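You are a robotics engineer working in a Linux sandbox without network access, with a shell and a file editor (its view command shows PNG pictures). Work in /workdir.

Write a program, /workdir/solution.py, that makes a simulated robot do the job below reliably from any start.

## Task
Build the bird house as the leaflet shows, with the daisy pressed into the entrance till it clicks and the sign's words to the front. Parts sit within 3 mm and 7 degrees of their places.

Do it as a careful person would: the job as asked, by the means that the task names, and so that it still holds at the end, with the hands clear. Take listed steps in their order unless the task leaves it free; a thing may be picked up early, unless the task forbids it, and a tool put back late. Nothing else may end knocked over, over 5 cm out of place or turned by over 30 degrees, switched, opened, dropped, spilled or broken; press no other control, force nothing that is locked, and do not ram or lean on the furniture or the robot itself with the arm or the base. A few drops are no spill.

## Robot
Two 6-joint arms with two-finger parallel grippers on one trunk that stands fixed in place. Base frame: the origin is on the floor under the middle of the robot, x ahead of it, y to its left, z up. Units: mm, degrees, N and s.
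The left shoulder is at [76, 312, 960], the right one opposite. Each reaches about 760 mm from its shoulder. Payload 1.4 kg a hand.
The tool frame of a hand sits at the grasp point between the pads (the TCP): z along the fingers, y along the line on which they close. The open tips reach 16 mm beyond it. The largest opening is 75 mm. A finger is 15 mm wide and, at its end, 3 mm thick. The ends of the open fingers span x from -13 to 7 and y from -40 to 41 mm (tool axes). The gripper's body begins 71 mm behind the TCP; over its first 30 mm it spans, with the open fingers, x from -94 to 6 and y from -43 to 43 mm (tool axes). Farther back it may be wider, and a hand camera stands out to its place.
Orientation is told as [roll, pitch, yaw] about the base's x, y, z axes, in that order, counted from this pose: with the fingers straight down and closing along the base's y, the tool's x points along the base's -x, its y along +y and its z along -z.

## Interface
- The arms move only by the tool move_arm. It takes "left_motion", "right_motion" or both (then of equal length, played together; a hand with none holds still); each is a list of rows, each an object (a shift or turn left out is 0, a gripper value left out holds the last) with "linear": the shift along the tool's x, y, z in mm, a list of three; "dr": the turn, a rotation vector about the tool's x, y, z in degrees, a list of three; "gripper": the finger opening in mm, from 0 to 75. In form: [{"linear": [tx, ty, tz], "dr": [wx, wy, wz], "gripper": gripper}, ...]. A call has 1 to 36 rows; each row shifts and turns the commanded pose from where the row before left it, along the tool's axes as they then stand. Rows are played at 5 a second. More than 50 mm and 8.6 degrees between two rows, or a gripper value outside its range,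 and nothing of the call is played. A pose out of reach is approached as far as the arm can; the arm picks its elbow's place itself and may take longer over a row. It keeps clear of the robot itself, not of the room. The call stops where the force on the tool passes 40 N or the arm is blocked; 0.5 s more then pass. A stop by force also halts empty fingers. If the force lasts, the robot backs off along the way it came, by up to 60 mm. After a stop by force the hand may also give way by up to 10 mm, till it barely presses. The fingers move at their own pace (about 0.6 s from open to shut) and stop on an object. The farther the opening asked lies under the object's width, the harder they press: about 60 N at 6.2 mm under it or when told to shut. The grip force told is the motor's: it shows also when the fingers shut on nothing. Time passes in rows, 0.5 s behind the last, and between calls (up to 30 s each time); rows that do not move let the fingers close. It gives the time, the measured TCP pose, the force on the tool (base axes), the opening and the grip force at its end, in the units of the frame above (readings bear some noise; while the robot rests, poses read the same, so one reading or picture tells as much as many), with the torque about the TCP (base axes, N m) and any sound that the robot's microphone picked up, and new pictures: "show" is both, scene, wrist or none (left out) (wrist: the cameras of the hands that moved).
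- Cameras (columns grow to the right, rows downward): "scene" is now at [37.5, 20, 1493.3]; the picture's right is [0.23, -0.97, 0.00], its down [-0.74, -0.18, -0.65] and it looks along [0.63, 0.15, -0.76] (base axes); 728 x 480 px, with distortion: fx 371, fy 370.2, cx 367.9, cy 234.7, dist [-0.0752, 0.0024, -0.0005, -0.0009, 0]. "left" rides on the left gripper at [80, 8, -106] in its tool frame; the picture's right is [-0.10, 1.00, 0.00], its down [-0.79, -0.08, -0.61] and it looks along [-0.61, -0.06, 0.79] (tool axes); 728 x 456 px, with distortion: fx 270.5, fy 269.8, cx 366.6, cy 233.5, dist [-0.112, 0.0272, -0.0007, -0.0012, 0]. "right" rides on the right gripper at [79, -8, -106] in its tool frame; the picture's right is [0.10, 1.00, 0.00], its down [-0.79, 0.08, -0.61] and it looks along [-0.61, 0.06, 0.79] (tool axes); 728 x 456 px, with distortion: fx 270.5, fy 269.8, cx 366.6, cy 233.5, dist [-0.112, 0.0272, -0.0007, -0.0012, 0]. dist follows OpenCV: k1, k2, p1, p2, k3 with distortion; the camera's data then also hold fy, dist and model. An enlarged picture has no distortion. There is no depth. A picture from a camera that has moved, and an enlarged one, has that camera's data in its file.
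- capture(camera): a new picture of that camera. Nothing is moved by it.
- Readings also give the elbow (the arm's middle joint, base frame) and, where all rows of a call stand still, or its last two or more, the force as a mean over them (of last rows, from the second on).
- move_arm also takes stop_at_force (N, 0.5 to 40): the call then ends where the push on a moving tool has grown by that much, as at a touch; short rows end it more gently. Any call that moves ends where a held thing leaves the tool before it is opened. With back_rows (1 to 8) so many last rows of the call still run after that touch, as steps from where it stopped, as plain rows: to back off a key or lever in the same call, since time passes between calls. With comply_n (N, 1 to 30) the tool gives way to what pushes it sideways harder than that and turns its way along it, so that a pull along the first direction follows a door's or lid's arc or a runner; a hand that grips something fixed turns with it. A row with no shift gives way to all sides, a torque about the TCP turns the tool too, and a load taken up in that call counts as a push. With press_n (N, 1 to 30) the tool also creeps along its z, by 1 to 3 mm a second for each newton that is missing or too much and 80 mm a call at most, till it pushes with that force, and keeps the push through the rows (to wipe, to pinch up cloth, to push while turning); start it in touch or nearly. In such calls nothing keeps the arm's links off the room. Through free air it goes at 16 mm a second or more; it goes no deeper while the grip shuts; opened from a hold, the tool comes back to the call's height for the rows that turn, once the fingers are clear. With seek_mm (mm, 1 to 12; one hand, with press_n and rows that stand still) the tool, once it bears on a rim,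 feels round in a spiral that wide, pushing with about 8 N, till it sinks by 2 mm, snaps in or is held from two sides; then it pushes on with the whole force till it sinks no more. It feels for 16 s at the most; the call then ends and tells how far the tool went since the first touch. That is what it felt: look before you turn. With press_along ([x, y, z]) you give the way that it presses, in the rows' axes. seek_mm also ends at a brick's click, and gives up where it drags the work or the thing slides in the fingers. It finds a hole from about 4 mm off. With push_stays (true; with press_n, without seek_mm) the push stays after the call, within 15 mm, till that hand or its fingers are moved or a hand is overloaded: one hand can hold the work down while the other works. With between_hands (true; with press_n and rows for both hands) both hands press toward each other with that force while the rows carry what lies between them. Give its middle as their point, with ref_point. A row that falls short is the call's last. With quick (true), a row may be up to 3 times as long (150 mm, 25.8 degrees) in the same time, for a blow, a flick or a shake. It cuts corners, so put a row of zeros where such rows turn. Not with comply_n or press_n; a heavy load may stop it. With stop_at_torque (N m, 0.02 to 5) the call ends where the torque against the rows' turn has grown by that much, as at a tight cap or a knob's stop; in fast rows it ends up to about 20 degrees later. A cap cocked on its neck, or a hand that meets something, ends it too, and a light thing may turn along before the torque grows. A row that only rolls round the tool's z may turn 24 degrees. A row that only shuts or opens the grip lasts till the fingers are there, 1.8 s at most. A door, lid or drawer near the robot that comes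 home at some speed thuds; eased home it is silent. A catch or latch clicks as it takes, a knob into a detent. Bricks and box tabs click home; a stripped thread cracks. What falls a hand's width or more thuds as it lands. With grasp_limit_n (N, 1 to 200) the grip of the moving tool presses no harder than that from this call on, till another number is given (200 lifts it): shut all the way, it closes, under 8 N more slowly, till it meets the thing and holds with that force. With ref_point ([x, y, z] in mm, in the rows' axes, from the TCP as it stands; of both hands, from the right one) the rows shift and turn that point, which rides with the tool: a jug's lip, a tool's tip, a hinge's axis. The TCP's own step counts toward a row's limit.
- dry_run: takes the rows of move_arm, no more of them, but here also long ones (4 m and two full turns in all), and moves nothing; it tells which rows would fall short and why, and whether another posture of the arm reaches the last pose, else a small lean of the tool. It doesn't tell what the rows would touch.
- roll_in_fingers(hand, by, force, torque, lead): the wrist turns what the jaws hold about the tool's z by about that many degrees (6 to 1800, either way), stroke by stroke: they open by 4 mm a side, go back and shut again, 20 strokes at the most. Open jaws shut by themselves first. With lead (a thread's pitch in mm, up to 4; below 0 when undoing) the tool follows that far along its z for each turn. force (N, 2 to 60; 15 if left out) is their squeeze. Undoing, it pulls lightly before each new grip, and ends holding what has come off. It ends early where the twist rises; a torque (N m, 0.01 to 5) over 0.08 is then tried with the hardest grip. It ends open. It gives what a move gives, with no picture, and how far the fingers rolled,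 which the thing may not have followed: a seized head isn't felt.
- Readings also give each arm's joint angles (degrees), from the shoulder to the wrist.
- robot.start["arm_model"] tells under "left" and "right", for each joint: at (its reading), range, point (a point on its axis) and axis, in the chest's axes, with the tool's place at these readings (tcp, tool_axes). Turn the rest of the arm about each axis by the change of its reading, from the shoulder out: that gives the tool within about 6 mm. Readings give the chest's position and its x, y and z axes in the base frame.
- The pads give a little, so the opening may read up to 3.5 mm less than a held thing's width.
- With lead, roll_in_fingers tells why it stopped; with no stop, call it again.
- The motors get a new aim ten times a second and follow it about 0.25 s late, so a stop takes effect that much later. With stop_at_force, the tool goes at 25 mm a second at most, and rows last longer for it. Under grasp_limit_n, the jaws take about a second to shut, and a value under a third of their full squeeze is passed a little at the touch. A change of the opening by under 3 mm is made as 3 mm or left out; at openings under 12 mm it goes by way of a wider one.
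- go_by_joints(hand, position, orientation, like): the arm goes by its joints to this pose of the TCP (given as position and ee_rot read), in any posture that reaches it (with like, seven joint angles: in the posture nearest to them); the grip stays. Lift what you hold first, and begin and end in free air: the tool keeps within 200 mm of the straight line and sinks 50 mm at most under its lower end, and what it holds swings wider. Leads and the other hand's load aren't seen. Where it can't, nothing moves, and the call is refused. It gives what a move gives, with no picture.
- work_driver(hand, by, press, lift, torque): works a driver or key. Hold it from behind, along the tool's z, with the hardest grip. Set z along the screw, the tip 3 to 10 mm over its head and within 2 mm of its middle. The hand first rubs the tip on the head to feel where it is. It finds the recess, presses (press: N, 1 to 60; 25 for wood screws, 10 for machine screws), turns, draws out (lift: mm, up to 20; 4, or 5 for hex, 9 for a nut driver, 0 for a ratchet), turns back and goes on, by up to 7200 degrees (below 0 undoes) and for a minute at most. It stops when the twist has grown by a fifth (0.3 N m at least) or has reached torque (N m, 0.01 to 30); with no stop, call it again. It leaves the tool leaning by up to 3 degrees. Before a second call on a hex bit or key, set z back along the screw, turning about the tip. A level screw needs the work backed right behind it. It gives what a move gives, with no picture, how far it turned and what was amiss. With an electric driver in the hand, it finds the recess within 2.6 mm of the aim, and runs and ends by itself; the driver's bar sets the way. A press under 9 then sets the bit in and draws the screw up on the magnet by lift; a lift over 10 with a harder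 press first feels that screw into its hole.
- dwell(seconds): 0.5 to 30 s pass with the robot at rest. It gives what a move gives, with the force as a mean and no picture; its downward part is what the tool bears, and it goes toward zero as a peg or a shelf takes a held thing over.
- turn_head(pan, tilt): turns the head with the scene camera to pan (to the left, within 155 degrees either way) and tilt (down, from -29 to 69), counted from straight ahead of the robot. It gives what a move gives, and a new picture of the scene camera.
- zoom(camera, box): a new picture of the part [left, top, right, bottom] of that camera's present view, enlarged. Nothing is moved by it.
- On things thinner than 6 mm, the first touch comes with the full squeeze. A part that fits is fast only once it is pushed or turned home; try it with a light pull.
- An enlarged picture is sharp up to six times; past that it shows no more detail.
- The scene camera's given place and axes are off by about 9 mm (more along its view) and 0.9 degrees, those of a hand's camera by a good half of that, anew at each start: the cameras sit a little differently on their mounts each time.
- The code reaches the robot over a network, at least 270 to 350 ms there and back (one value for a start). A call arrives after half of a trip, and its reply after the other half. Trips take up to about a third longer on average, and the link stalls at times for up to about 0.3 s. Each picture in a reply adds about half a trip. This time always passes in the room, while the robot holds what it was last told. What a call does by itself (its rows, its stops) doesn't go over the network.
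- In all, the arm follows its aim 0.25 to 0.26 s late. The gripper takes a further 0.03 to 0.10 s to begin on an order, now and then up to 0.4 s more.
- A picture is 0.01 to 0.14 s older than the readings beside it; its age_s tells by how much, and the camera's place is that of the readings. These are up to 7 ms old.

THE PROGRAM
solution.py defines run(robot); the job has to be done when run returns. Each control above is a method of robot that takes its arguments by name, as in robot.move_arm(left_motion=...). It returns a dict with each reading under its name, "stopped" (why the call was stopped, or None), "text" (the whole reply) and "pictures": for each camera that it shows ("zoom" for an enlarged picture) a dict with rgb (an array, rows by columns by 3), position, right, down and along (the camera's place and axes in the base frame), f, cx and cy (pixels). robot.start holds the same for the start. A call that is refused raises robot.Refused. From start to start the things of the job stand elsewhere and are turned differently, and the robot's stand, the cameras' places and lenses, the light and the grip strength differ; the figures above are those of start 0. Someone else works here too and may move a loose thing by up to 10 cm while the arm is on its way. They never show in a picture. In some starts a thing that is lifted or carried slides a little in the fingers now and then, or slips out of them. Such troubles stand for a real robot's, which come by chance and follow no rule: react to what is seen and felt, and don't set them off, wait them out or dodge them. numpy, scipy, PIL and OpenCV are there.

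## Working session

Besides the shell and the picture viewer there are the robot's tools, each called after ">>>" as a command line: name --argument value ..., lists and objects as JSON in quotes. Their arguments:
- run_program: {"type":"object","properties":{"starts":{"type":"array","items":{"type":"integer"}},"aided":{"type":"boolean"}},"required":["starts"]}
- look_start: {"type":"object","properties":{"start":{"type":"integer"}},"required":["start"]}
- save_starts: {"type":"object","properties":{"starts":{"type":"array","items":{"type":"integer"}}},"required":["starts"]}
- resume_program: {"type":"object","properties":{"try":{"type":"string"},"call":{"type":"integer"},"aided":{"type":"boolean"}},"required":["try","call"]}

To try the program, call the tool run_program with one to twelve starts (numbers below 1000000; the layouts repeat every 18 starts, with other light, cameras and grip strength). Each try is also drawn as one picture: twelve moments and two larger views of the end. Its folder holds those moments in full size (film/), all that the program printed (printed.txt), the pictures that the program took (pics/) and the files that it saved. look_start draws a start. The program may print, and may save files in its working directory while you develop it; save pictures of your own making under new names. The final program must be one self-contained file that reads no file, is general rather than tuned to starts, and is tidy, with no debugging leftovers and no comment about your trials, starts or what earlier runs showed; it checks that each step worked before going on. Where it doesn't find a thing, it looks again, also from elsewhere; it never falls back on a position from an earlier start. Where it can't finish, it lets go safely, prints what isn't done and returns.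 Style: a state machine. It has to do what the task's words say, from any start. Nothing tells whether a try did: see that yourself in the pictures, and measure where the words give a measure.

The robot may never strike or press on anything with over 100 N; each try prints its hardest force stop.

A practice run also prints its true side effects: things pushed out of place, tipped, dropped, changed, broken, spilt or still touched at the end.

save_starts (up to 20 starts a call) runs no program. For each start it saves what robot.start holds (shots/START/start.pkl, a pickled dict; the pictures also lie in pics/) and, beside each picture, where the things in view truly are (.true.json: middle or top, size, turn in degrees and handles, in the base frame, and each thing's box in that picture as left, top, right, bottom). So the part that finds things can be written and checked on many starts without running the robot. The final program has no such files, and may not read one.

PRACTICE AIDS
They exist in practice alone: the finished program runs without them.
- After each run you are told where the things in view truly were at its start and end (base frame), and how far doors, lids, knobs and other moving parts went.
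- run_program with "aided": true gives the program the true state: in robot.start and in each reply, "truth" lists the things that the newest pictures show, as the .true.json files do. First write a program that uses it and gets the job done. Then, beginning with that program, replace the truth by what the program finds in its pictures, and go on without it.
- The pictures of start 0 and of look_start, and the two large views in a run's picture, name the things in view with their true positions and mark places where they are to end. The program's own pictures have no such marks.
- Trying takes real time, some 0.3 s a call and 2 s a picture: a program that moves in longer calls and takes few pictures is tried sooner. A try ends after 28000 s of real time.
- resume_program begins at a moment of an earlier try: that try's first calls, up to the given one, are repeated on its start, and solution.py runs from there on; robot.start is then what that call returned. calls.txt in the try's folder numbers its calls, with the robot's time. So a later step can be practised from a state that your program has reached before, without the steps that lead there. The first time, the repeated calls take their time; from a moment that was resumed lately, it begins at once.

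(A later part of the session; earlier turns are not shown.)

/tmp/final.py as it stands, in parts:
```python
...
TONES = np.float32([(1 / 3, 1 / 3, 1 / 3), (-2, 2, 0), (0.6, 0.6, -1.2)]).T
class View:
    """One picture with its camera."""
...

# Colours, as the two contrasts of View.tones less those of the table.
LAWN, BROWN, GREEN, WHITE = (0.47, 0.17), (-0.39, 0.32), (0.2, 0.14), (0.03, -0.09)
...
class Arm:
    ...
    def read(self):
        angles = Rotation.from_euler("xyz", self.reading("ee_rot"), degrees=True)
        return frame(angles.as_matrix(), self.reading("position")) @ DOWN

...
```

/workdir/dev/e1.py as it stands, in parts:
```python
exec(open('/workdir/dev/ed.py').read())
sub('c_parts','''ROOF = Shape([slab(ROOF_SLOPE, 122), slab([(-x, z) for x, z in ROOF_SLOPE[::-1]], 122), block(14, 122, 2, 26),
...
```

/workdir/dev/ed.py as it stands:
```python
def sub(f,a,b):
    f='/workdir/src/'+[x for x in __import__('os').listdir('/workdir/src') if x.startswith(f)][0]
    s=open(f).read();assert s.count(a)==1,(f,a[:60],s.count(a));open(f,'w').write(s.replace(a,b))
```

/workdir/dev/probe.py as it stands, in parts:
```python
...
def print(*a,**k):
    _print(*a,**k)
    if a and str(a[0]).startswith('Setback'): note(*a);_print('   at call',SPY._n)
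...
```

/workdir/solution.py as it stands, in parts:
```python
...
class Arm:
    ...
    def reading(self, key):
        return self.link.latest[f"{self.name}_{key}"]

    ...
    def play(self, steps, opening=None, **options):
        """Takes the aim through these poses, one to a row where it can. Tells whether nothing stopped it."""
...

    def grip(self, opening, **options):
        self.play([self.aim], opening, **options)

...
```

```bash
cd /workdir && cat src/f_scene.py | head -c 29800
```

```text
# ---------------------------------------------------------------- what stands where

MAP_STEP, MAP_LEVEL = 3.0, 753.0
MAP_CORNER = np.array([130.0, -720.0])
MAP = np.stack(np.meshgrid(np.arange(MAP_CORNER[0], 860, MAP_STEP), np.arange(MAP_CORNER[1], 720, MAP_STEP),
                           [MAP_LEVEL]), -1)[:, :, 0]
BASES = {"plate": PLATE, **BOARDS}
SURE = 0.47  # the share of its edges that has to show for a thing to count as seen
TOLERANCE = 2.7


def nearest_twin(kind, pose, wanted):
    return min((pose @ twin for twin in kind.twins), key=lambda twin: norm(rotvec(inv(twin) @ wanted)))


def flat_plate(pose):
    return standing(*pose[:2, 3], PLATE_TOP, yaw_of(pose))


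def seated(kind, slot, seat):
    """Whether a part is in its slot. What sways is set right afterwards, so it may be farther off."""
    middle = shift(kind.shape.middle)
    miss = offset(nearest_twin(kind, slot, seat) @ middle, seat @ middle)
    return norm(miss[:3] / ((4.5, 12, 4) if kind in CROWN else TOLERANCE)) < 1 and norm(miss[3:]) < 6.3


class Chart:
    """A view laid flat on the table, in which things are looked for by their colour and size."""

    def __init__(self, view):
        self.eye = view.pose[:3, 3]
        points = apply(inv(view.pose), MAP)
        pixels = view.pixels(points)
        self.shown = view.inside(pixels) & (points[..., 2] > 0.5 * norm(points))
        self.tones = np.log(view.sample(view.soft(0.8), pixels)) @ TONES
        tones = self.tones[self.shown]
        self.table = np.median(tones[tones[:, 0] >= np.median(tones[:, 0])], 0)

    def likeness(self, colour):
        away = norm(self.tones[..., 1:] - self.table[1:] - colour) / (0.04 + 0.4 * norm(colour))
        return np.float32(np.exp(-away ** 2) * self.shown)

    def changes(self, other):
        return np.float32(np.clip(norm(cv2.GaussianBlur(self.tones - other.tones, (0, 0), 0.8)) / 0.05 - 1, 0, 1))

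    def outlines(self, shape, pose):
        """The chart's polygons that a shape covers."""
        found = []
        for solid in shape.solids:
            rays = apply(pose, solid.edges()[:, 0]) - self.eye
            flat = self.eye[:2] + rays[:, :2] * ((MAP_LEVEL - self.eye[2]) / np.minimum(rays[:, 2:], -20))
            found.append(cv2.convexHull(np.float32((flat - MAP_CORNER) / MAP_STEP))[:, 0])
        return found

    def mask(self, things, size=MAP.shape[:2], corner=0):
        mask = np.zeros(size, np.float32)
        for shape, pose in things:
            for outline in self.outlines(shape, pose):
                cv2.fillConvexPoly(mask, np.int32((outline - corner) * 16), 1.0, shift=4)
        return mask

    def likely(self, likeness, shape, poses, places=4):
        """Shifts each pose to where its shape covers most of the likeness. Gives the best ones, place by place."""
        found = []
        for pose in poses:
            points = np.concatenate(self.outlines(shape, pose))
            corner = np.floor(points.min(0)) - 5
            stamp = self.mask([(shape, pose)], np.int32(points.max(0) - corner + 6)[::-1], corner)
            rim = cv2.dilate(stamp, np.ones((7, 7))) - stamp
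            scores = cv2.filter2D(likeness, -1, stamp / stamp.sum() - 0.7 * rim / rim.sum(), anchor=(0, 0),
                                  borderType=cv2.BORDER_CONSTANT)
            scale = MAP_STEP * (self.eye[2] - apply(pose, shape.middle)[2]) / (self.eye[2] - MAP_LEVEL)
            for _ in range(places):
                _, score, _, cell = cv2.minMaxLoc(scores)
                cv2.circle(scores, cell, 15, -1.0, -1)
                found.append((score, shift(*(cell - corner) * scale, 0) @ pose))
        groups = []
        for score, pose in sorted(found, key=lambda pair: -pair[0]):
            near = [g for g in groups if norm(apply(g[0], shape.middle) - apply(pose, shape.middle)) < 40]
            if near:
                near[0].append(pose)
            elif score > 0.08 and len(groups) < places:
                groups.append([pose])
        return groups


class Part:
    """A part of the kit. Once built in, it has a step of the leaflet and a seat on the plate.

    A loose one has a pose, if that is known, and the shift out that frees it; last is where it was last seen.
    """

    def __init__(self, kind):
        self.kind, self.pose, self.step, self.seat = kind, None, None, None
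        self.out, self.held, self.last = Z * RISE, False, None

    def lose(self, last):
        self.pose, self.step, self.out, self.held, self.last = None, None, Z * RISE, False, last


class Place:
    """Where a part can be put: a slot on a base, with the step of the leaflet that this does, if any."""

    def __init__(self, scene, base, slot, sink, step=None, guides=(), cost=0.0):
        self.base, self.slot, self.sink, self.step, self.guides, self.cost = base, slot, sink, step, guides, cost
        self.pose = scene.bases[base] @ slot
        self.out = self.pose[:3, 2] * (sink + HOVER) if sink else Z * RISE


class Scene:
    """The plate, the boards and the parts, as the head's camera shows them."""

    def __init__(self, link):
        self.link, self.bases, self.parts = link, {}, [Part(step.kind) for step in STEPS]
        self.mounting, self.pans, self.view, self.chart = np.eye(4), [0, 18, -18], None, None
        self.origin = np.zeros(3)  # where the robot stands, in the frame of the head's camera

    @property
    def middle(self):
        return (self.bases["left"][:3, 3] + self.bases["right"][:3, 3]) / 2

    @property
    def scenery(self):
        return SCENERY, shift(*self.middle[:2], 0)

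    @property
    def stand(self):
        return STAND, shift(self.origin)

    def built(self, step):
        return next((part for part in self.parts if part.step == step), None)

    def pose_of(self, part, plate=None):
        return part.pose if part.step is None else (self.bases["plate"] if plate is None else plate) @ part.seat

    def standing(self, *but):
        return [part for part in self.parts if part not in but and not part.held and self.pose_of(part) is not None]

    def cover(self, *but, plate=None):
        """What may hide things from a camera."""
        return ([(part.kind.shape, self.pose_of(part, plate)) for part in self.standing(*but)]
                + [(BASES[name], plate if name == "plate" and plate is not None else pose)
                   for name, pose in self.bases.items() if name not in but])

    def obstacles(self, *but):
        return ([TABLE, self.stand, self.scenery]
                + [(BASES[name], pose) for name, pose in self.bases.items() if name not in but]
                + [(part.kind.solid, self.pose_of(part)) for part in self.standing(*but)])

    def house(self, *but):
        """The built-in parts as one shape on the plate."""
        return Shape([solid.moved(part.seat) for part in self.standing(*but) if part.step is not None
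                      for solid in part.kind.shape.solids])

    def nearest_base(self, point):
        return min(self.bases, key=lambda name: BASES[name].distance(self.bases[name], [point])[0])

    def base_under(self, point):
        return next((name for name, pose in self.bases.items()
                     if BASES[name].solids[0].holds(apply(inv(pose), [point])[:, :2])[0]), None)

    def ground(self, point):
        """The height of the plate, board or table under a point."""
        name = self.base_under(point)
        return self.bases[name][2, 3] if name else TABLE_TOP

    def move_bases(self, poses):
        """Notes new poses of bases; the loose parts on them go along."""
        for part in self.standing():
            if part.step is None and (name := self.base_under(part.pose[:3, 3])) in poses:
                part.pose = poses[name] @ inv(self.bases[name]) @ part.pose
        self.bases = {**self.bases, **poses}

    def grounded(self, kind, pose, eye):
        """The pose, shifted along the line of sight till the part rests on what is under it."""
        points = apply(pose, kind.shape.points)
        lowest = points[:, 2].min()
        foot = points[points[:, 2] < lowest + 1].mean(0)
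        return shift((eye - foot) * (self.ground(foot) - lowest) / (eye - foot)[2]) @ pose

    def close_view(self, shape, pose, margin=10):
        view = self.link.enlarge("scene", self.view, apply(inv(self.view.pose) @ pose, shape.points), margin)
        view.pose = self.view.pose
        return view

    def survey(self):
        """Brings all places up to date; the arms have to be out of the way."""
        first, before = not self.bases, self.chart
        self.view = View(self.link.call("turn_head", pan=self.pans[0], tilt=52)["pictures"]["scene"])
        self.view.pose = self.view.pose @ self.mounting
        if first:
            self.gauge()
        self.find_bases(Chart(self.view), 6.0 if first else 0.3)
        if first:
            self.level()
        self.chart = Chart(self.view)
        changes = None if before is None else self.chart.changes(before)
        for part in self.standing():
            if part.step is None and changes is not None:
                mask = self.chart.mask([(part.kind.solid, part.pose)])
                if (changes * mask).sum() > 0.1 * mask.sum():
                    self.confirm(part)
        self.find_in_holders()
        for part in self.missing():
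            self.find_in_slot(part) or self.hunt(part, self.chart, changes, self.close_view)
        self.inspect(changes)

    def missing(self):
        return [part for part in self.parts if self.pose_of(part) is None and not part.held]

    def inspect(self, changes):
        """Makes sure that the built-in parts are in their seats; one that shows elsewhere is loose again."""
        built = [part for part in self.standing() if part.step is not None and part.kind is not A_DAISY]
        view = built and self.close_view(self.house(), self.bases["plate"], 12)
        for part in built:
            pose, step, seen = self.pose_of(part), part.step, self.measure(part, view)
            if seen.support < 0.4 and seen.shown > 20:
                part.lose(pose)
                if not (self.find_in_slot(part) or self.hunt(part, self.chart, changes, self.close_view)):
                    part.step = step

    def measure(self, part, view):
        """Sights a built-in part. If it has swayed or leans, that is its seat from now on."""
        kind, pose, cover = part.kind, self.pose_of(part), self.cover(part)
        slot = nearest_twin(kind, self.slot(part.step).pose, pose)
        seen = other = locate([view], kind.shape, pose, np.array(kind.wobble) * 2, None, cover, pose)
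        if kind in CROWN:
            other = locate([view], kind.shape, slot, (4, 4, 0.3, 1, 1.5, 3), ((6, 0.5), (12, 0.5), *[None] * 4),
                           cover, slot)
        elif kind is A_POST and seen.support < 0.8 and seen.shown > 20:
            other = locate([view], kind.shape, slot, (1, 1, 1, 4, 4, 4), (None, None, None, (6, 0.5), (6, 0.5), None),
                           cover, slot)
        if other.support > max(0.55, seen.support + (-0.1 if kind in CROWN else 0.12)):
            part.seat = inv(self.bases["plate"]) @ other.pose
            return other
        return seen

    def askew(self, strictness):
        """The built-in parts that have to be set right, each with the motion that does it."""
        plate, found = self.bases.get("plate"), []
        crown = [part for part in self.standing() if part.step is not None and part.kind in CROWN]
        sways = [STEPS[part.step].slot[:2, 3] - part.seat[:2, 3] for part in crown]
        if self.built(ROOF_STEP) and norm(sways).max() > strictness:
            found.append((self.built(ROOF_STEP), plate @ shift(*np.mean(sways, 0), 0) @ inv(plate)))
        for post in filter(None, map(self.built, range(len(POST_HOLES)))):
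            slot = nearest_twin(A_POST, STEPS[post.step].slot, post.seat)
            if not seated(A_POST, slot, post.seat):
                found.append((post, plate @ slot @ inv(plate @ post.seat)))
        return found

    def find_bases(self, chart, height_spread):
        spread, bases = (8, 8, height_spread, height_spread / 6, height_spread / 6, 5), dict(self.bases)
        for name, shape in BASES.items():
            cover = [(part.kind.shape, self.pose_of(part)) for part in self.standing()] + [self.stand]
            for guesses in self.base_guesses(chart, name, bases):
                view = self.close_view(shape, guesses[0], 20) if name == "plate" else self.view
                best = locate([view], shape, guesses, spread, across(view, guesses, 12, 1.5, 6, 1.5), cover)
                if best.support < 0.7:
                    beside = [shift(11 * way) @ best.pose for way in (X, -X, Y, -Y)]
                    best = better(best, locate([view], shape, beside, spread, across(view, beside, 6, 1.5, 3, 1.5),
                                               cover), 0.03)
                if best.support > SURE:
                    bases[name] = standing(*best.pose[:2, 3], guesses[0][2, 3], yaw_of(best.pose))
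                    break
            else:
                self.pans.append(self.pans.pop(0))
                raise Trouble(f"the {name if name == 'plate' else name + ' board'} is not to be seen")
        self.move_bases(bases)

    @staticmethod
    def base_guesses(chart, name, bases):
        if name in bases:
            yield [bases[name]]
        if name == "plate":
            poses = [standing(450, 0, PLATE_TOP, yaw) for yaw in range(0, 180, 6)]
            for group in chart.likely(chart.likeness(LAWN), PLATE, poses, 2):
                yield [group[0], group[0] @ turn(Z * 180)]
        else:
            side = 1 if name == "left" else -1
            likeness = chart.likeness(BROWN) * np.float32(side * (MAP[..., 1] - bases["plate"][1, 3]) > 0)
            poses = [standing(450, 300 * side, BOARD_TOP, yaw) for yaw in range(-120, -59, 3)]
            for group in chart.likely(likeness, BOARD, poses, 2):
                yield group[:1]

    def remount(self, motion):
        """Takes in that the camera is so far from where it is told to be."""
        pose = motion @ self.view.pose
        self.mounting, self.view.pose = self.mounting @ inv(self.view.pose) @ pose, pose

    def gauge(self):
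        """Corrects the camera's height by the size at which it shows the plate."""
        for poses in self.base_guesses(Chart(self.view), "plate", {}):
            view, sight = self.close_view(PLATE, poses[0], 20), (self.view.pose - poses[0])[:3, 3]
            guesses = [shift(sight * share) @ pose for pose in poses for share in np.linspace(-0.06, 0.06, 7)]
            seen = locate([view], PLATE, guesses, (8, 8, 8, 1.3, 1.3, 5), across(view, poses, 12, 1.5, 6, 1.5),
                          [self.stand])
            if seen.support > SURE:
                self.remount(shift(0, 0, PLATE_TOP - seen.pose[2, 3]))
                return

    def level(self):
        """Corrects the camera's height and lean, so that the plate and the boards lie on the table."""
        names = list(self.bases)
        views = [self.close_view(BASES[name], self.bases[name]) for name in names]

        def tilted(v):
            return about(self.middle, nudge(np.r_[0, 0, v[:3], 0]))

        def moved(v, k):
            return self.bases[names[k]] @ standing(v[3 + 3 * k], v[4 + 3 * k], 0, v[5 + 3 * k])

        items = [(view, BASES[name], lambda v, k=k: tilted(v) @ moved(v, k), [self.stand])
                 for k, name in enumerate(names) for view in (self.view, views[k])]
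        fit = Fit(items[::2], [10, 1, 1] + [10, 10, 2] * 3).refine((10, 7, 5, 3))
        fit.items = Fit(items, fit.spread).items
        fit.refine((5, 3, 2, 2))
        self.remount(inv(tilted(fit.value)))
        self.bases = {name: moved(fit.value, k) for k, name in enumerate(names)}

    def sight(self, part, view, guesses, lean=0.5, doubt=1.0):
        return locate([view], part.kind.shape, guesses, (5 * doubt, 5 * doubt, lean + 0.5, lean, lean, 8),
                      across(view, guesses, 7 * doubt, 1, 9, 3), self.cover(part))

    def confirm(self, part):
        seen = self.sight(part, self.close_view(part.kind.shape, part.pose), part.pose)
        if seen.support > SURE:
            part.pose = seen.pose
        else:
            part.lose(part.pose)

    def home(self):
        """Where the plate is best built on: between the boards, facing the robot, within easy reach of both arms."""
        x, y = np.clip(self.origin[:2] + (430, 30), self.middle[:2] - (85, 28), self.middle[:2] + (85, 28))
        return standing(x, y, PLATE_TOP, -90)

    def astray(self):
        """How far the plate is from home, in multiples of what does not matter."""
        return np.abs(offset(self.home(), self.bases["plate"]) / (12, 12, 9, 9, 9, 6)).max()

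    def way_home(self):
        """The plate's poses on its way home; it makes wide turns midway between the boards."""
        plate, home, (x, y, _) = self.bases["plate"], self.home(), self.middle
        swing, path = wrap(yaw_of(home) - yaw_of(plate)), [plate]

        def slide(place):
            way = (place - path[-1][:3, 3]) * (1, 1, 0)
            path.extend([shift(way * share) @ path[-1] for share in np.linspace(0, 1, 1 + round(norm(way) / 12))[1:]])

        if abs(swing) > 30:
            slide(np.array([np.clip(home[0, 3], x - 50, x + 40), y, 0]))
        path += [path[-1] @ turn(Z * swing * share) for share in np.linspace(0, 1, 1 + round(abs(swing) / 5))[1:]]
        slide(home[:3, 3])
        return path

    def open_steps(self):
        return [step for step in range(len(STEPS)) if self.built(step) is None]

    def slot(self, step):
        kind, slot, guides = STEPS[step]
        return Place(self, "plate", slot, kind.sink, step, guides)

    def holders(self, kind, *but):
        """The places in those of a kind's holders that hold no part."""
        places = [Place(self, side, shift(place), size[2] if kind.sink > 50 else kind.sink)
                  for side in BOARDS for other, place, size in HOLDERS[side] if other is kind]
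        return [place for place in places if self.vacant(place, *but)]

    def vacant(self, place, *but):
        return all(norm((place.pose - self.pose_of(part))[:3, 3]) > 10 for part in self.standing(*but))

    def sockets(self, part, goal):
        """Where a part can be stood up on its way to its goal: holders, and the open slots of its kind."""
        kind = part.kind
        slots = [self.slot(step) for step in self.open_steps() if STEPS[step].kind is kind]
        slots = [slot for slot in slots if kind is A_BIRD or not slot.guides and slot.step != goal.step]
        return [Place(self, place.base, place.slot @ turn(Z * yaw), place.sink, None, place.guides, 2)
                for place in self.holders(kind, part) + slots if self.vacant(place, part)
                for yaw in range(0, 360 // len(kind.twins), 45 if kind is A_BIRD else 180)]

    def busy_spots(self):
        """Where the next step needs room: at its slot, and where the parts for it are or were last seen."""
        step = self.open_steps()[0]
        poses = [part.last if part.pose is None else part.pose for part in self.parts
                 if part.kind is STEPS[step].kind and part.step is None]
        return np.array([pose[:3, 3] for pose in [self.slot(step).pose, *poses] if pose is not None])

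    def rests(self, part):
        """Where a part can be laid down: near the plate if it is needed next, and else out of the way."""
        kind, places = part.kind, []
        needed = kind is STEPS[self.open_steps()[0]].kind
        spots, liking = (self.bases["plate"][None, :3, 3], -0.03) if needed else (self.busy_spots(), 0.3)
        for name, rest, yaw in itertools.product(BASES if needed else BOARDS, kind.rests, range(0, 360, 45)):
            if kind in (A_POST, A_BIRD) and rest[2, 2] > 0.9:
                continue
            base, (top, *holders) = self.bases[name], BASES[name].solids
            room = Room(self.obstacles(part, name) + [(holder, base) for holder in map(hull, holders)])
            slots = np.array([standing(x, y, 0, yaw) @ rest for x, y in grid((110, 27.5), (110, 27.5))])
            inside = (np.abs(placed(kind.balls, slots)[..., :2]) < top.outline.max(0) - 5).all((1, 2))
            outlines = placed(kind.balls, base @ slots) * (1, 1, 0, 0)
            low, high = (room.gap(outlines + (0, 0, base[2, 3] + z, radius)) for z, radius in ((10, 0), (70, 20)))
            away = norm((base @ slots)[:, None, :2, 3] - spots[:, :2]).min(1)
            merit = np.where(inside & (low > 8), low + high / 2 + liking * away, -np.inf)
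            if np.isfinite(merit.max()):
                places.append(Place(self, name, slots[merit.argmax()], 0, cost=4 if needed else 12 - merit.max() / 12))
        return places

    def find_in_holders(self):
        """Looks for each missing part in a vacant holder: in the nearest to where it was last seen."""
        guessed = []
        for part in self.missing():
            if poses := [place.pose for place in self.holders(part.kind)]:
                part.pose = min(poses, key=lambda pose: 0 if part.last is None else norm((pose - part.last)[:3, 3]))
                guessed.append(part)
        for part in guessed:
            guesses = [part.pose @ turn(Z * yaw) for yaw in range(0, 360 if part.kind is A_BIRD else 1, 15)]
            best = self.sight(part, self.close_view(part.kind.shape, part.pose), guesses)
            part.pose = best.pose if best.support > SURE else None

    def find_in_slot(self, part):
        """Looks for a part in the open slot at which it was last seen. Tells whether it is there, seated or not."""
        kind = part.kind
        for place in map(self.slot, self.open_steps() if part.last is not None else ()):
            if STEPS[place.step].kind is kind and norm((place.pose - part.last)[:3, 3]) < 25:
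                guesses = [place.pose @ nudge((0, 0, height, x, y, 0)) for height in {0, min(kind.sink, 11), kind.sink}
                           for x, y in grid((12, 12), (12, 12))]
                view = self.close_view(kind.shape, place.pose, 14)
                seen = locate([view], kind.shape, place.pose, np.array(kind.wobble) * 2, None, self.cover(part))
                if seen.support < 0.6:
                    seen = self.sight(part, view, guesses, 6)
                if seen.support > SURE:
                    self.settle(part, place, inv(self.bases["plate"]) @ seen.pose)
                    return True
        return False

    def settle(self, part, place, seat):
        """Notes where a part stands on a base. It is built in if it sits right, but the daisy only by its click."""
        part.pose, part.out = self.bases[place.base] @ seat, place.out
        if place.step is not None and part.kind is not A_DAISY and seated(part.kind, place.slot, seat):
            part.step, part.seat = place.step, seat

    def hunt(self, part, chart, changes, close_view):
        """Looks for a part everywhere, in all the ways in which it can lie. Tells whether it is found."""
        kind = part.kind
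        side = "left" if any(holder[0] is kind for holder in HOLDERS["left"]) else "right"
        near = self.bases[side][:2, 3] if part.last is None else part.last[:2, 3]
        poses = [standing(*near, MAP_LEVEL, yaw) @ rest for rest in kind.rests
                 for yaw in range(0, 360 // len(kind.twins) if abs(rest[2, 2]) > 0.9 else 360, 15)]
        free = 1 - chart.mask([(p.kind.solid, self.pose_of(p)) for p in self.standing()] + [self.scenery])
        free *= np.abs(MAP[..., 1] - self.middle[1]) < 580
        likeness, best = chart.likeness(kind.colour) * free, Sighting(None, SURE, 0)
        enough = 0.55 if part.last is None else 0.8
        for likeness in ([] if changes is None else [(likeness + 0.3 * free) * changes]) + [likeness]:
            for group in chart.likely(likeness, kind.patch, poses):
                if best.support < enough:
                    guesses = [self.grounded(kind, pose, chart.eye) for pose in group[:48]]
                    view = close_view(kind.shape, guesses[0], 14)
                    best = better(best, self.sight_loose(part, view, guesses, enough), 0)
        part.pose = best.pose
        return best.pose is not None

    def sight_loose(self, part, view, guesses, enough):
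        """Fits a part that rests flat or, if that does not fit well enough, propped up on something."""
        kind, eye = part.kind, view.pose[:3, 3]
        flat = self.grounded(kind, self.sight(part, view, guesses, 0.3).pose, eye)
        seen = better(self.sight(part, view, flat, 0.3), self.sight(part, view, guesses, 4))
        if 0.25 < seen.support < enough:
            seen = better(seen, self.sight(part, view, guesses, 2, 2.5))
            for pose, yaw in ((flat, 0), (seen.pose, 0), (seen.pose, 180)):
                leans = [about(apply(pose, kind.patch.middle), turn(lean) @ turn(Z * yaw)) @ pose
                         for lean in grid((20, 10), (20, 10), None)]
                guesses = [self.grounded(kind, lean, eye) for lean in leans]
                seen = better(seen, self.sight(part, view, guesses, 4, 1.8), 0.03)
        return seen
```

```bash
cd /workdir && python - <<'E'
exec(open('/workdir/dev/ed.py').read())
sub('c_parts','as the two contrasts of View.tones less those of the table.','as the two contrasts of TONES less those of the table.')
sub('f_scene','TOLERANCE = 2.7\n','TOLERANCE = 2.7  # how far a part may be seen off its place\n')
E
cat src/*.py > /tmp/final.py; python - <<'E'
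import ast,re,collections
s=open('/tmp/final.py').read();t=ast.parse(s)
defs=[]
for n in ast.walk(t):
    if isinstance(n,(ast.FunctionDef,ast.ClassDef)): defs.append(n.name)
for n in t.body:
    if isinstance(n,ast.Assign):
        for x in ast.walk(n.targets[0]):
            if isinstance(x,ast.Name): defs.append(x.id)
loads=collections.Counter()
stores=set()
for n in ast.walk(t):
    if isinstance(n,ast.Name) and isinstance(n.ctx,ast.Load): loads[n.id]+=1
    if isinstance(n,ast.Attribute):
        if isinstance(n.ctx,ast.Load): loads['.'+n.attr]+=1
        else: stores.add(n.attr)
top={n.name for n in t.body if isinstance(n,(ast.FunctionDef,ast.ClassDef))}
for c in t.body:
    if isinstance(c,ast.ClassDef):
        for m in c.body:
            if isinstance(m,ast.FunctionDef) and not m.name.startswith('__') and not loads['.'+m.name]: print('unused method',c.name,m.name)
print('unused',[d for d in defs if not loads[d] and not loads['.'+d] and not d.startswith('__')])
print('attrs never read',[a for a in stores if not loads['.'+a]])
for f in ast.walk(t):
    if isinstance(f,ast.FunctionDef):
        used={n.id for n in ast.walk(f) if isinstance(n,ast.Name) and isinstance(n.ctx,ast.Load)}
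        st={n.id for n in ast.walk(f) if isinstance(n,ast.Name) and isinstance(n.ctx,ast.Store)}|{a.arg for a in f.args.args}
        u=st-used-{'_','self'}
        if u: print(f.name,u)
E
grep -n "\.grip(" src/*.py; awk 'length>120' src/*.py; grep -n "open(\|pickle\|truth\|TODO\|debug" src/*.py; grep -n "\.force\b" dev/probe.py | head -3
```

```text
unused method Arm force
unused []
attrs never read []
src/d_arm.py:219:            self.grip(opening)
src/g_hand.py:83:                self.grip(min(75, self.gap + 10))
src/g_hand.py:312:        self.grip(0)
src/g_hand.py:348:        self.grip(opening_for(grasp, play))
20:    r=_play(s,*a,**k);PLAYS.append((SPY._n,s.name,s.aim,s.read,s.joints,s.force,np.array(s.reading('ft_torque'))));return r
```

```bash
cd /workdir && python - <<'E'
exec(open('/workdir/dev/ed.py').read())
sub('d_arm','''    @property
    def force(self):
        return np.array(self.reading("force"))

''','')
sub('d_arm','''    def grip(self, opening, **options):
        self.play([self.aim], opening, **options)''','''    def grip(self, opening):
        self.play([self.aim], opening)''')
E
sed -i "s/s.joints,s.force,/s.joints,np.array(s.reading('force')),/" dev/probe.py; grep -n "\.force" src/*.py dev/probe.py dev/spy.py dev/ex_slide.py; cat src/*.py > solution.py; python -m py_compile solution.py && wc -l solution.py && rm -rf bak/src_052 && cp -r src bak/src_052 && md5sum solution.py
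```

```text
2510 solution.py
c14e375cc2b6921f3a9764dba727c3ff  solution.py
```

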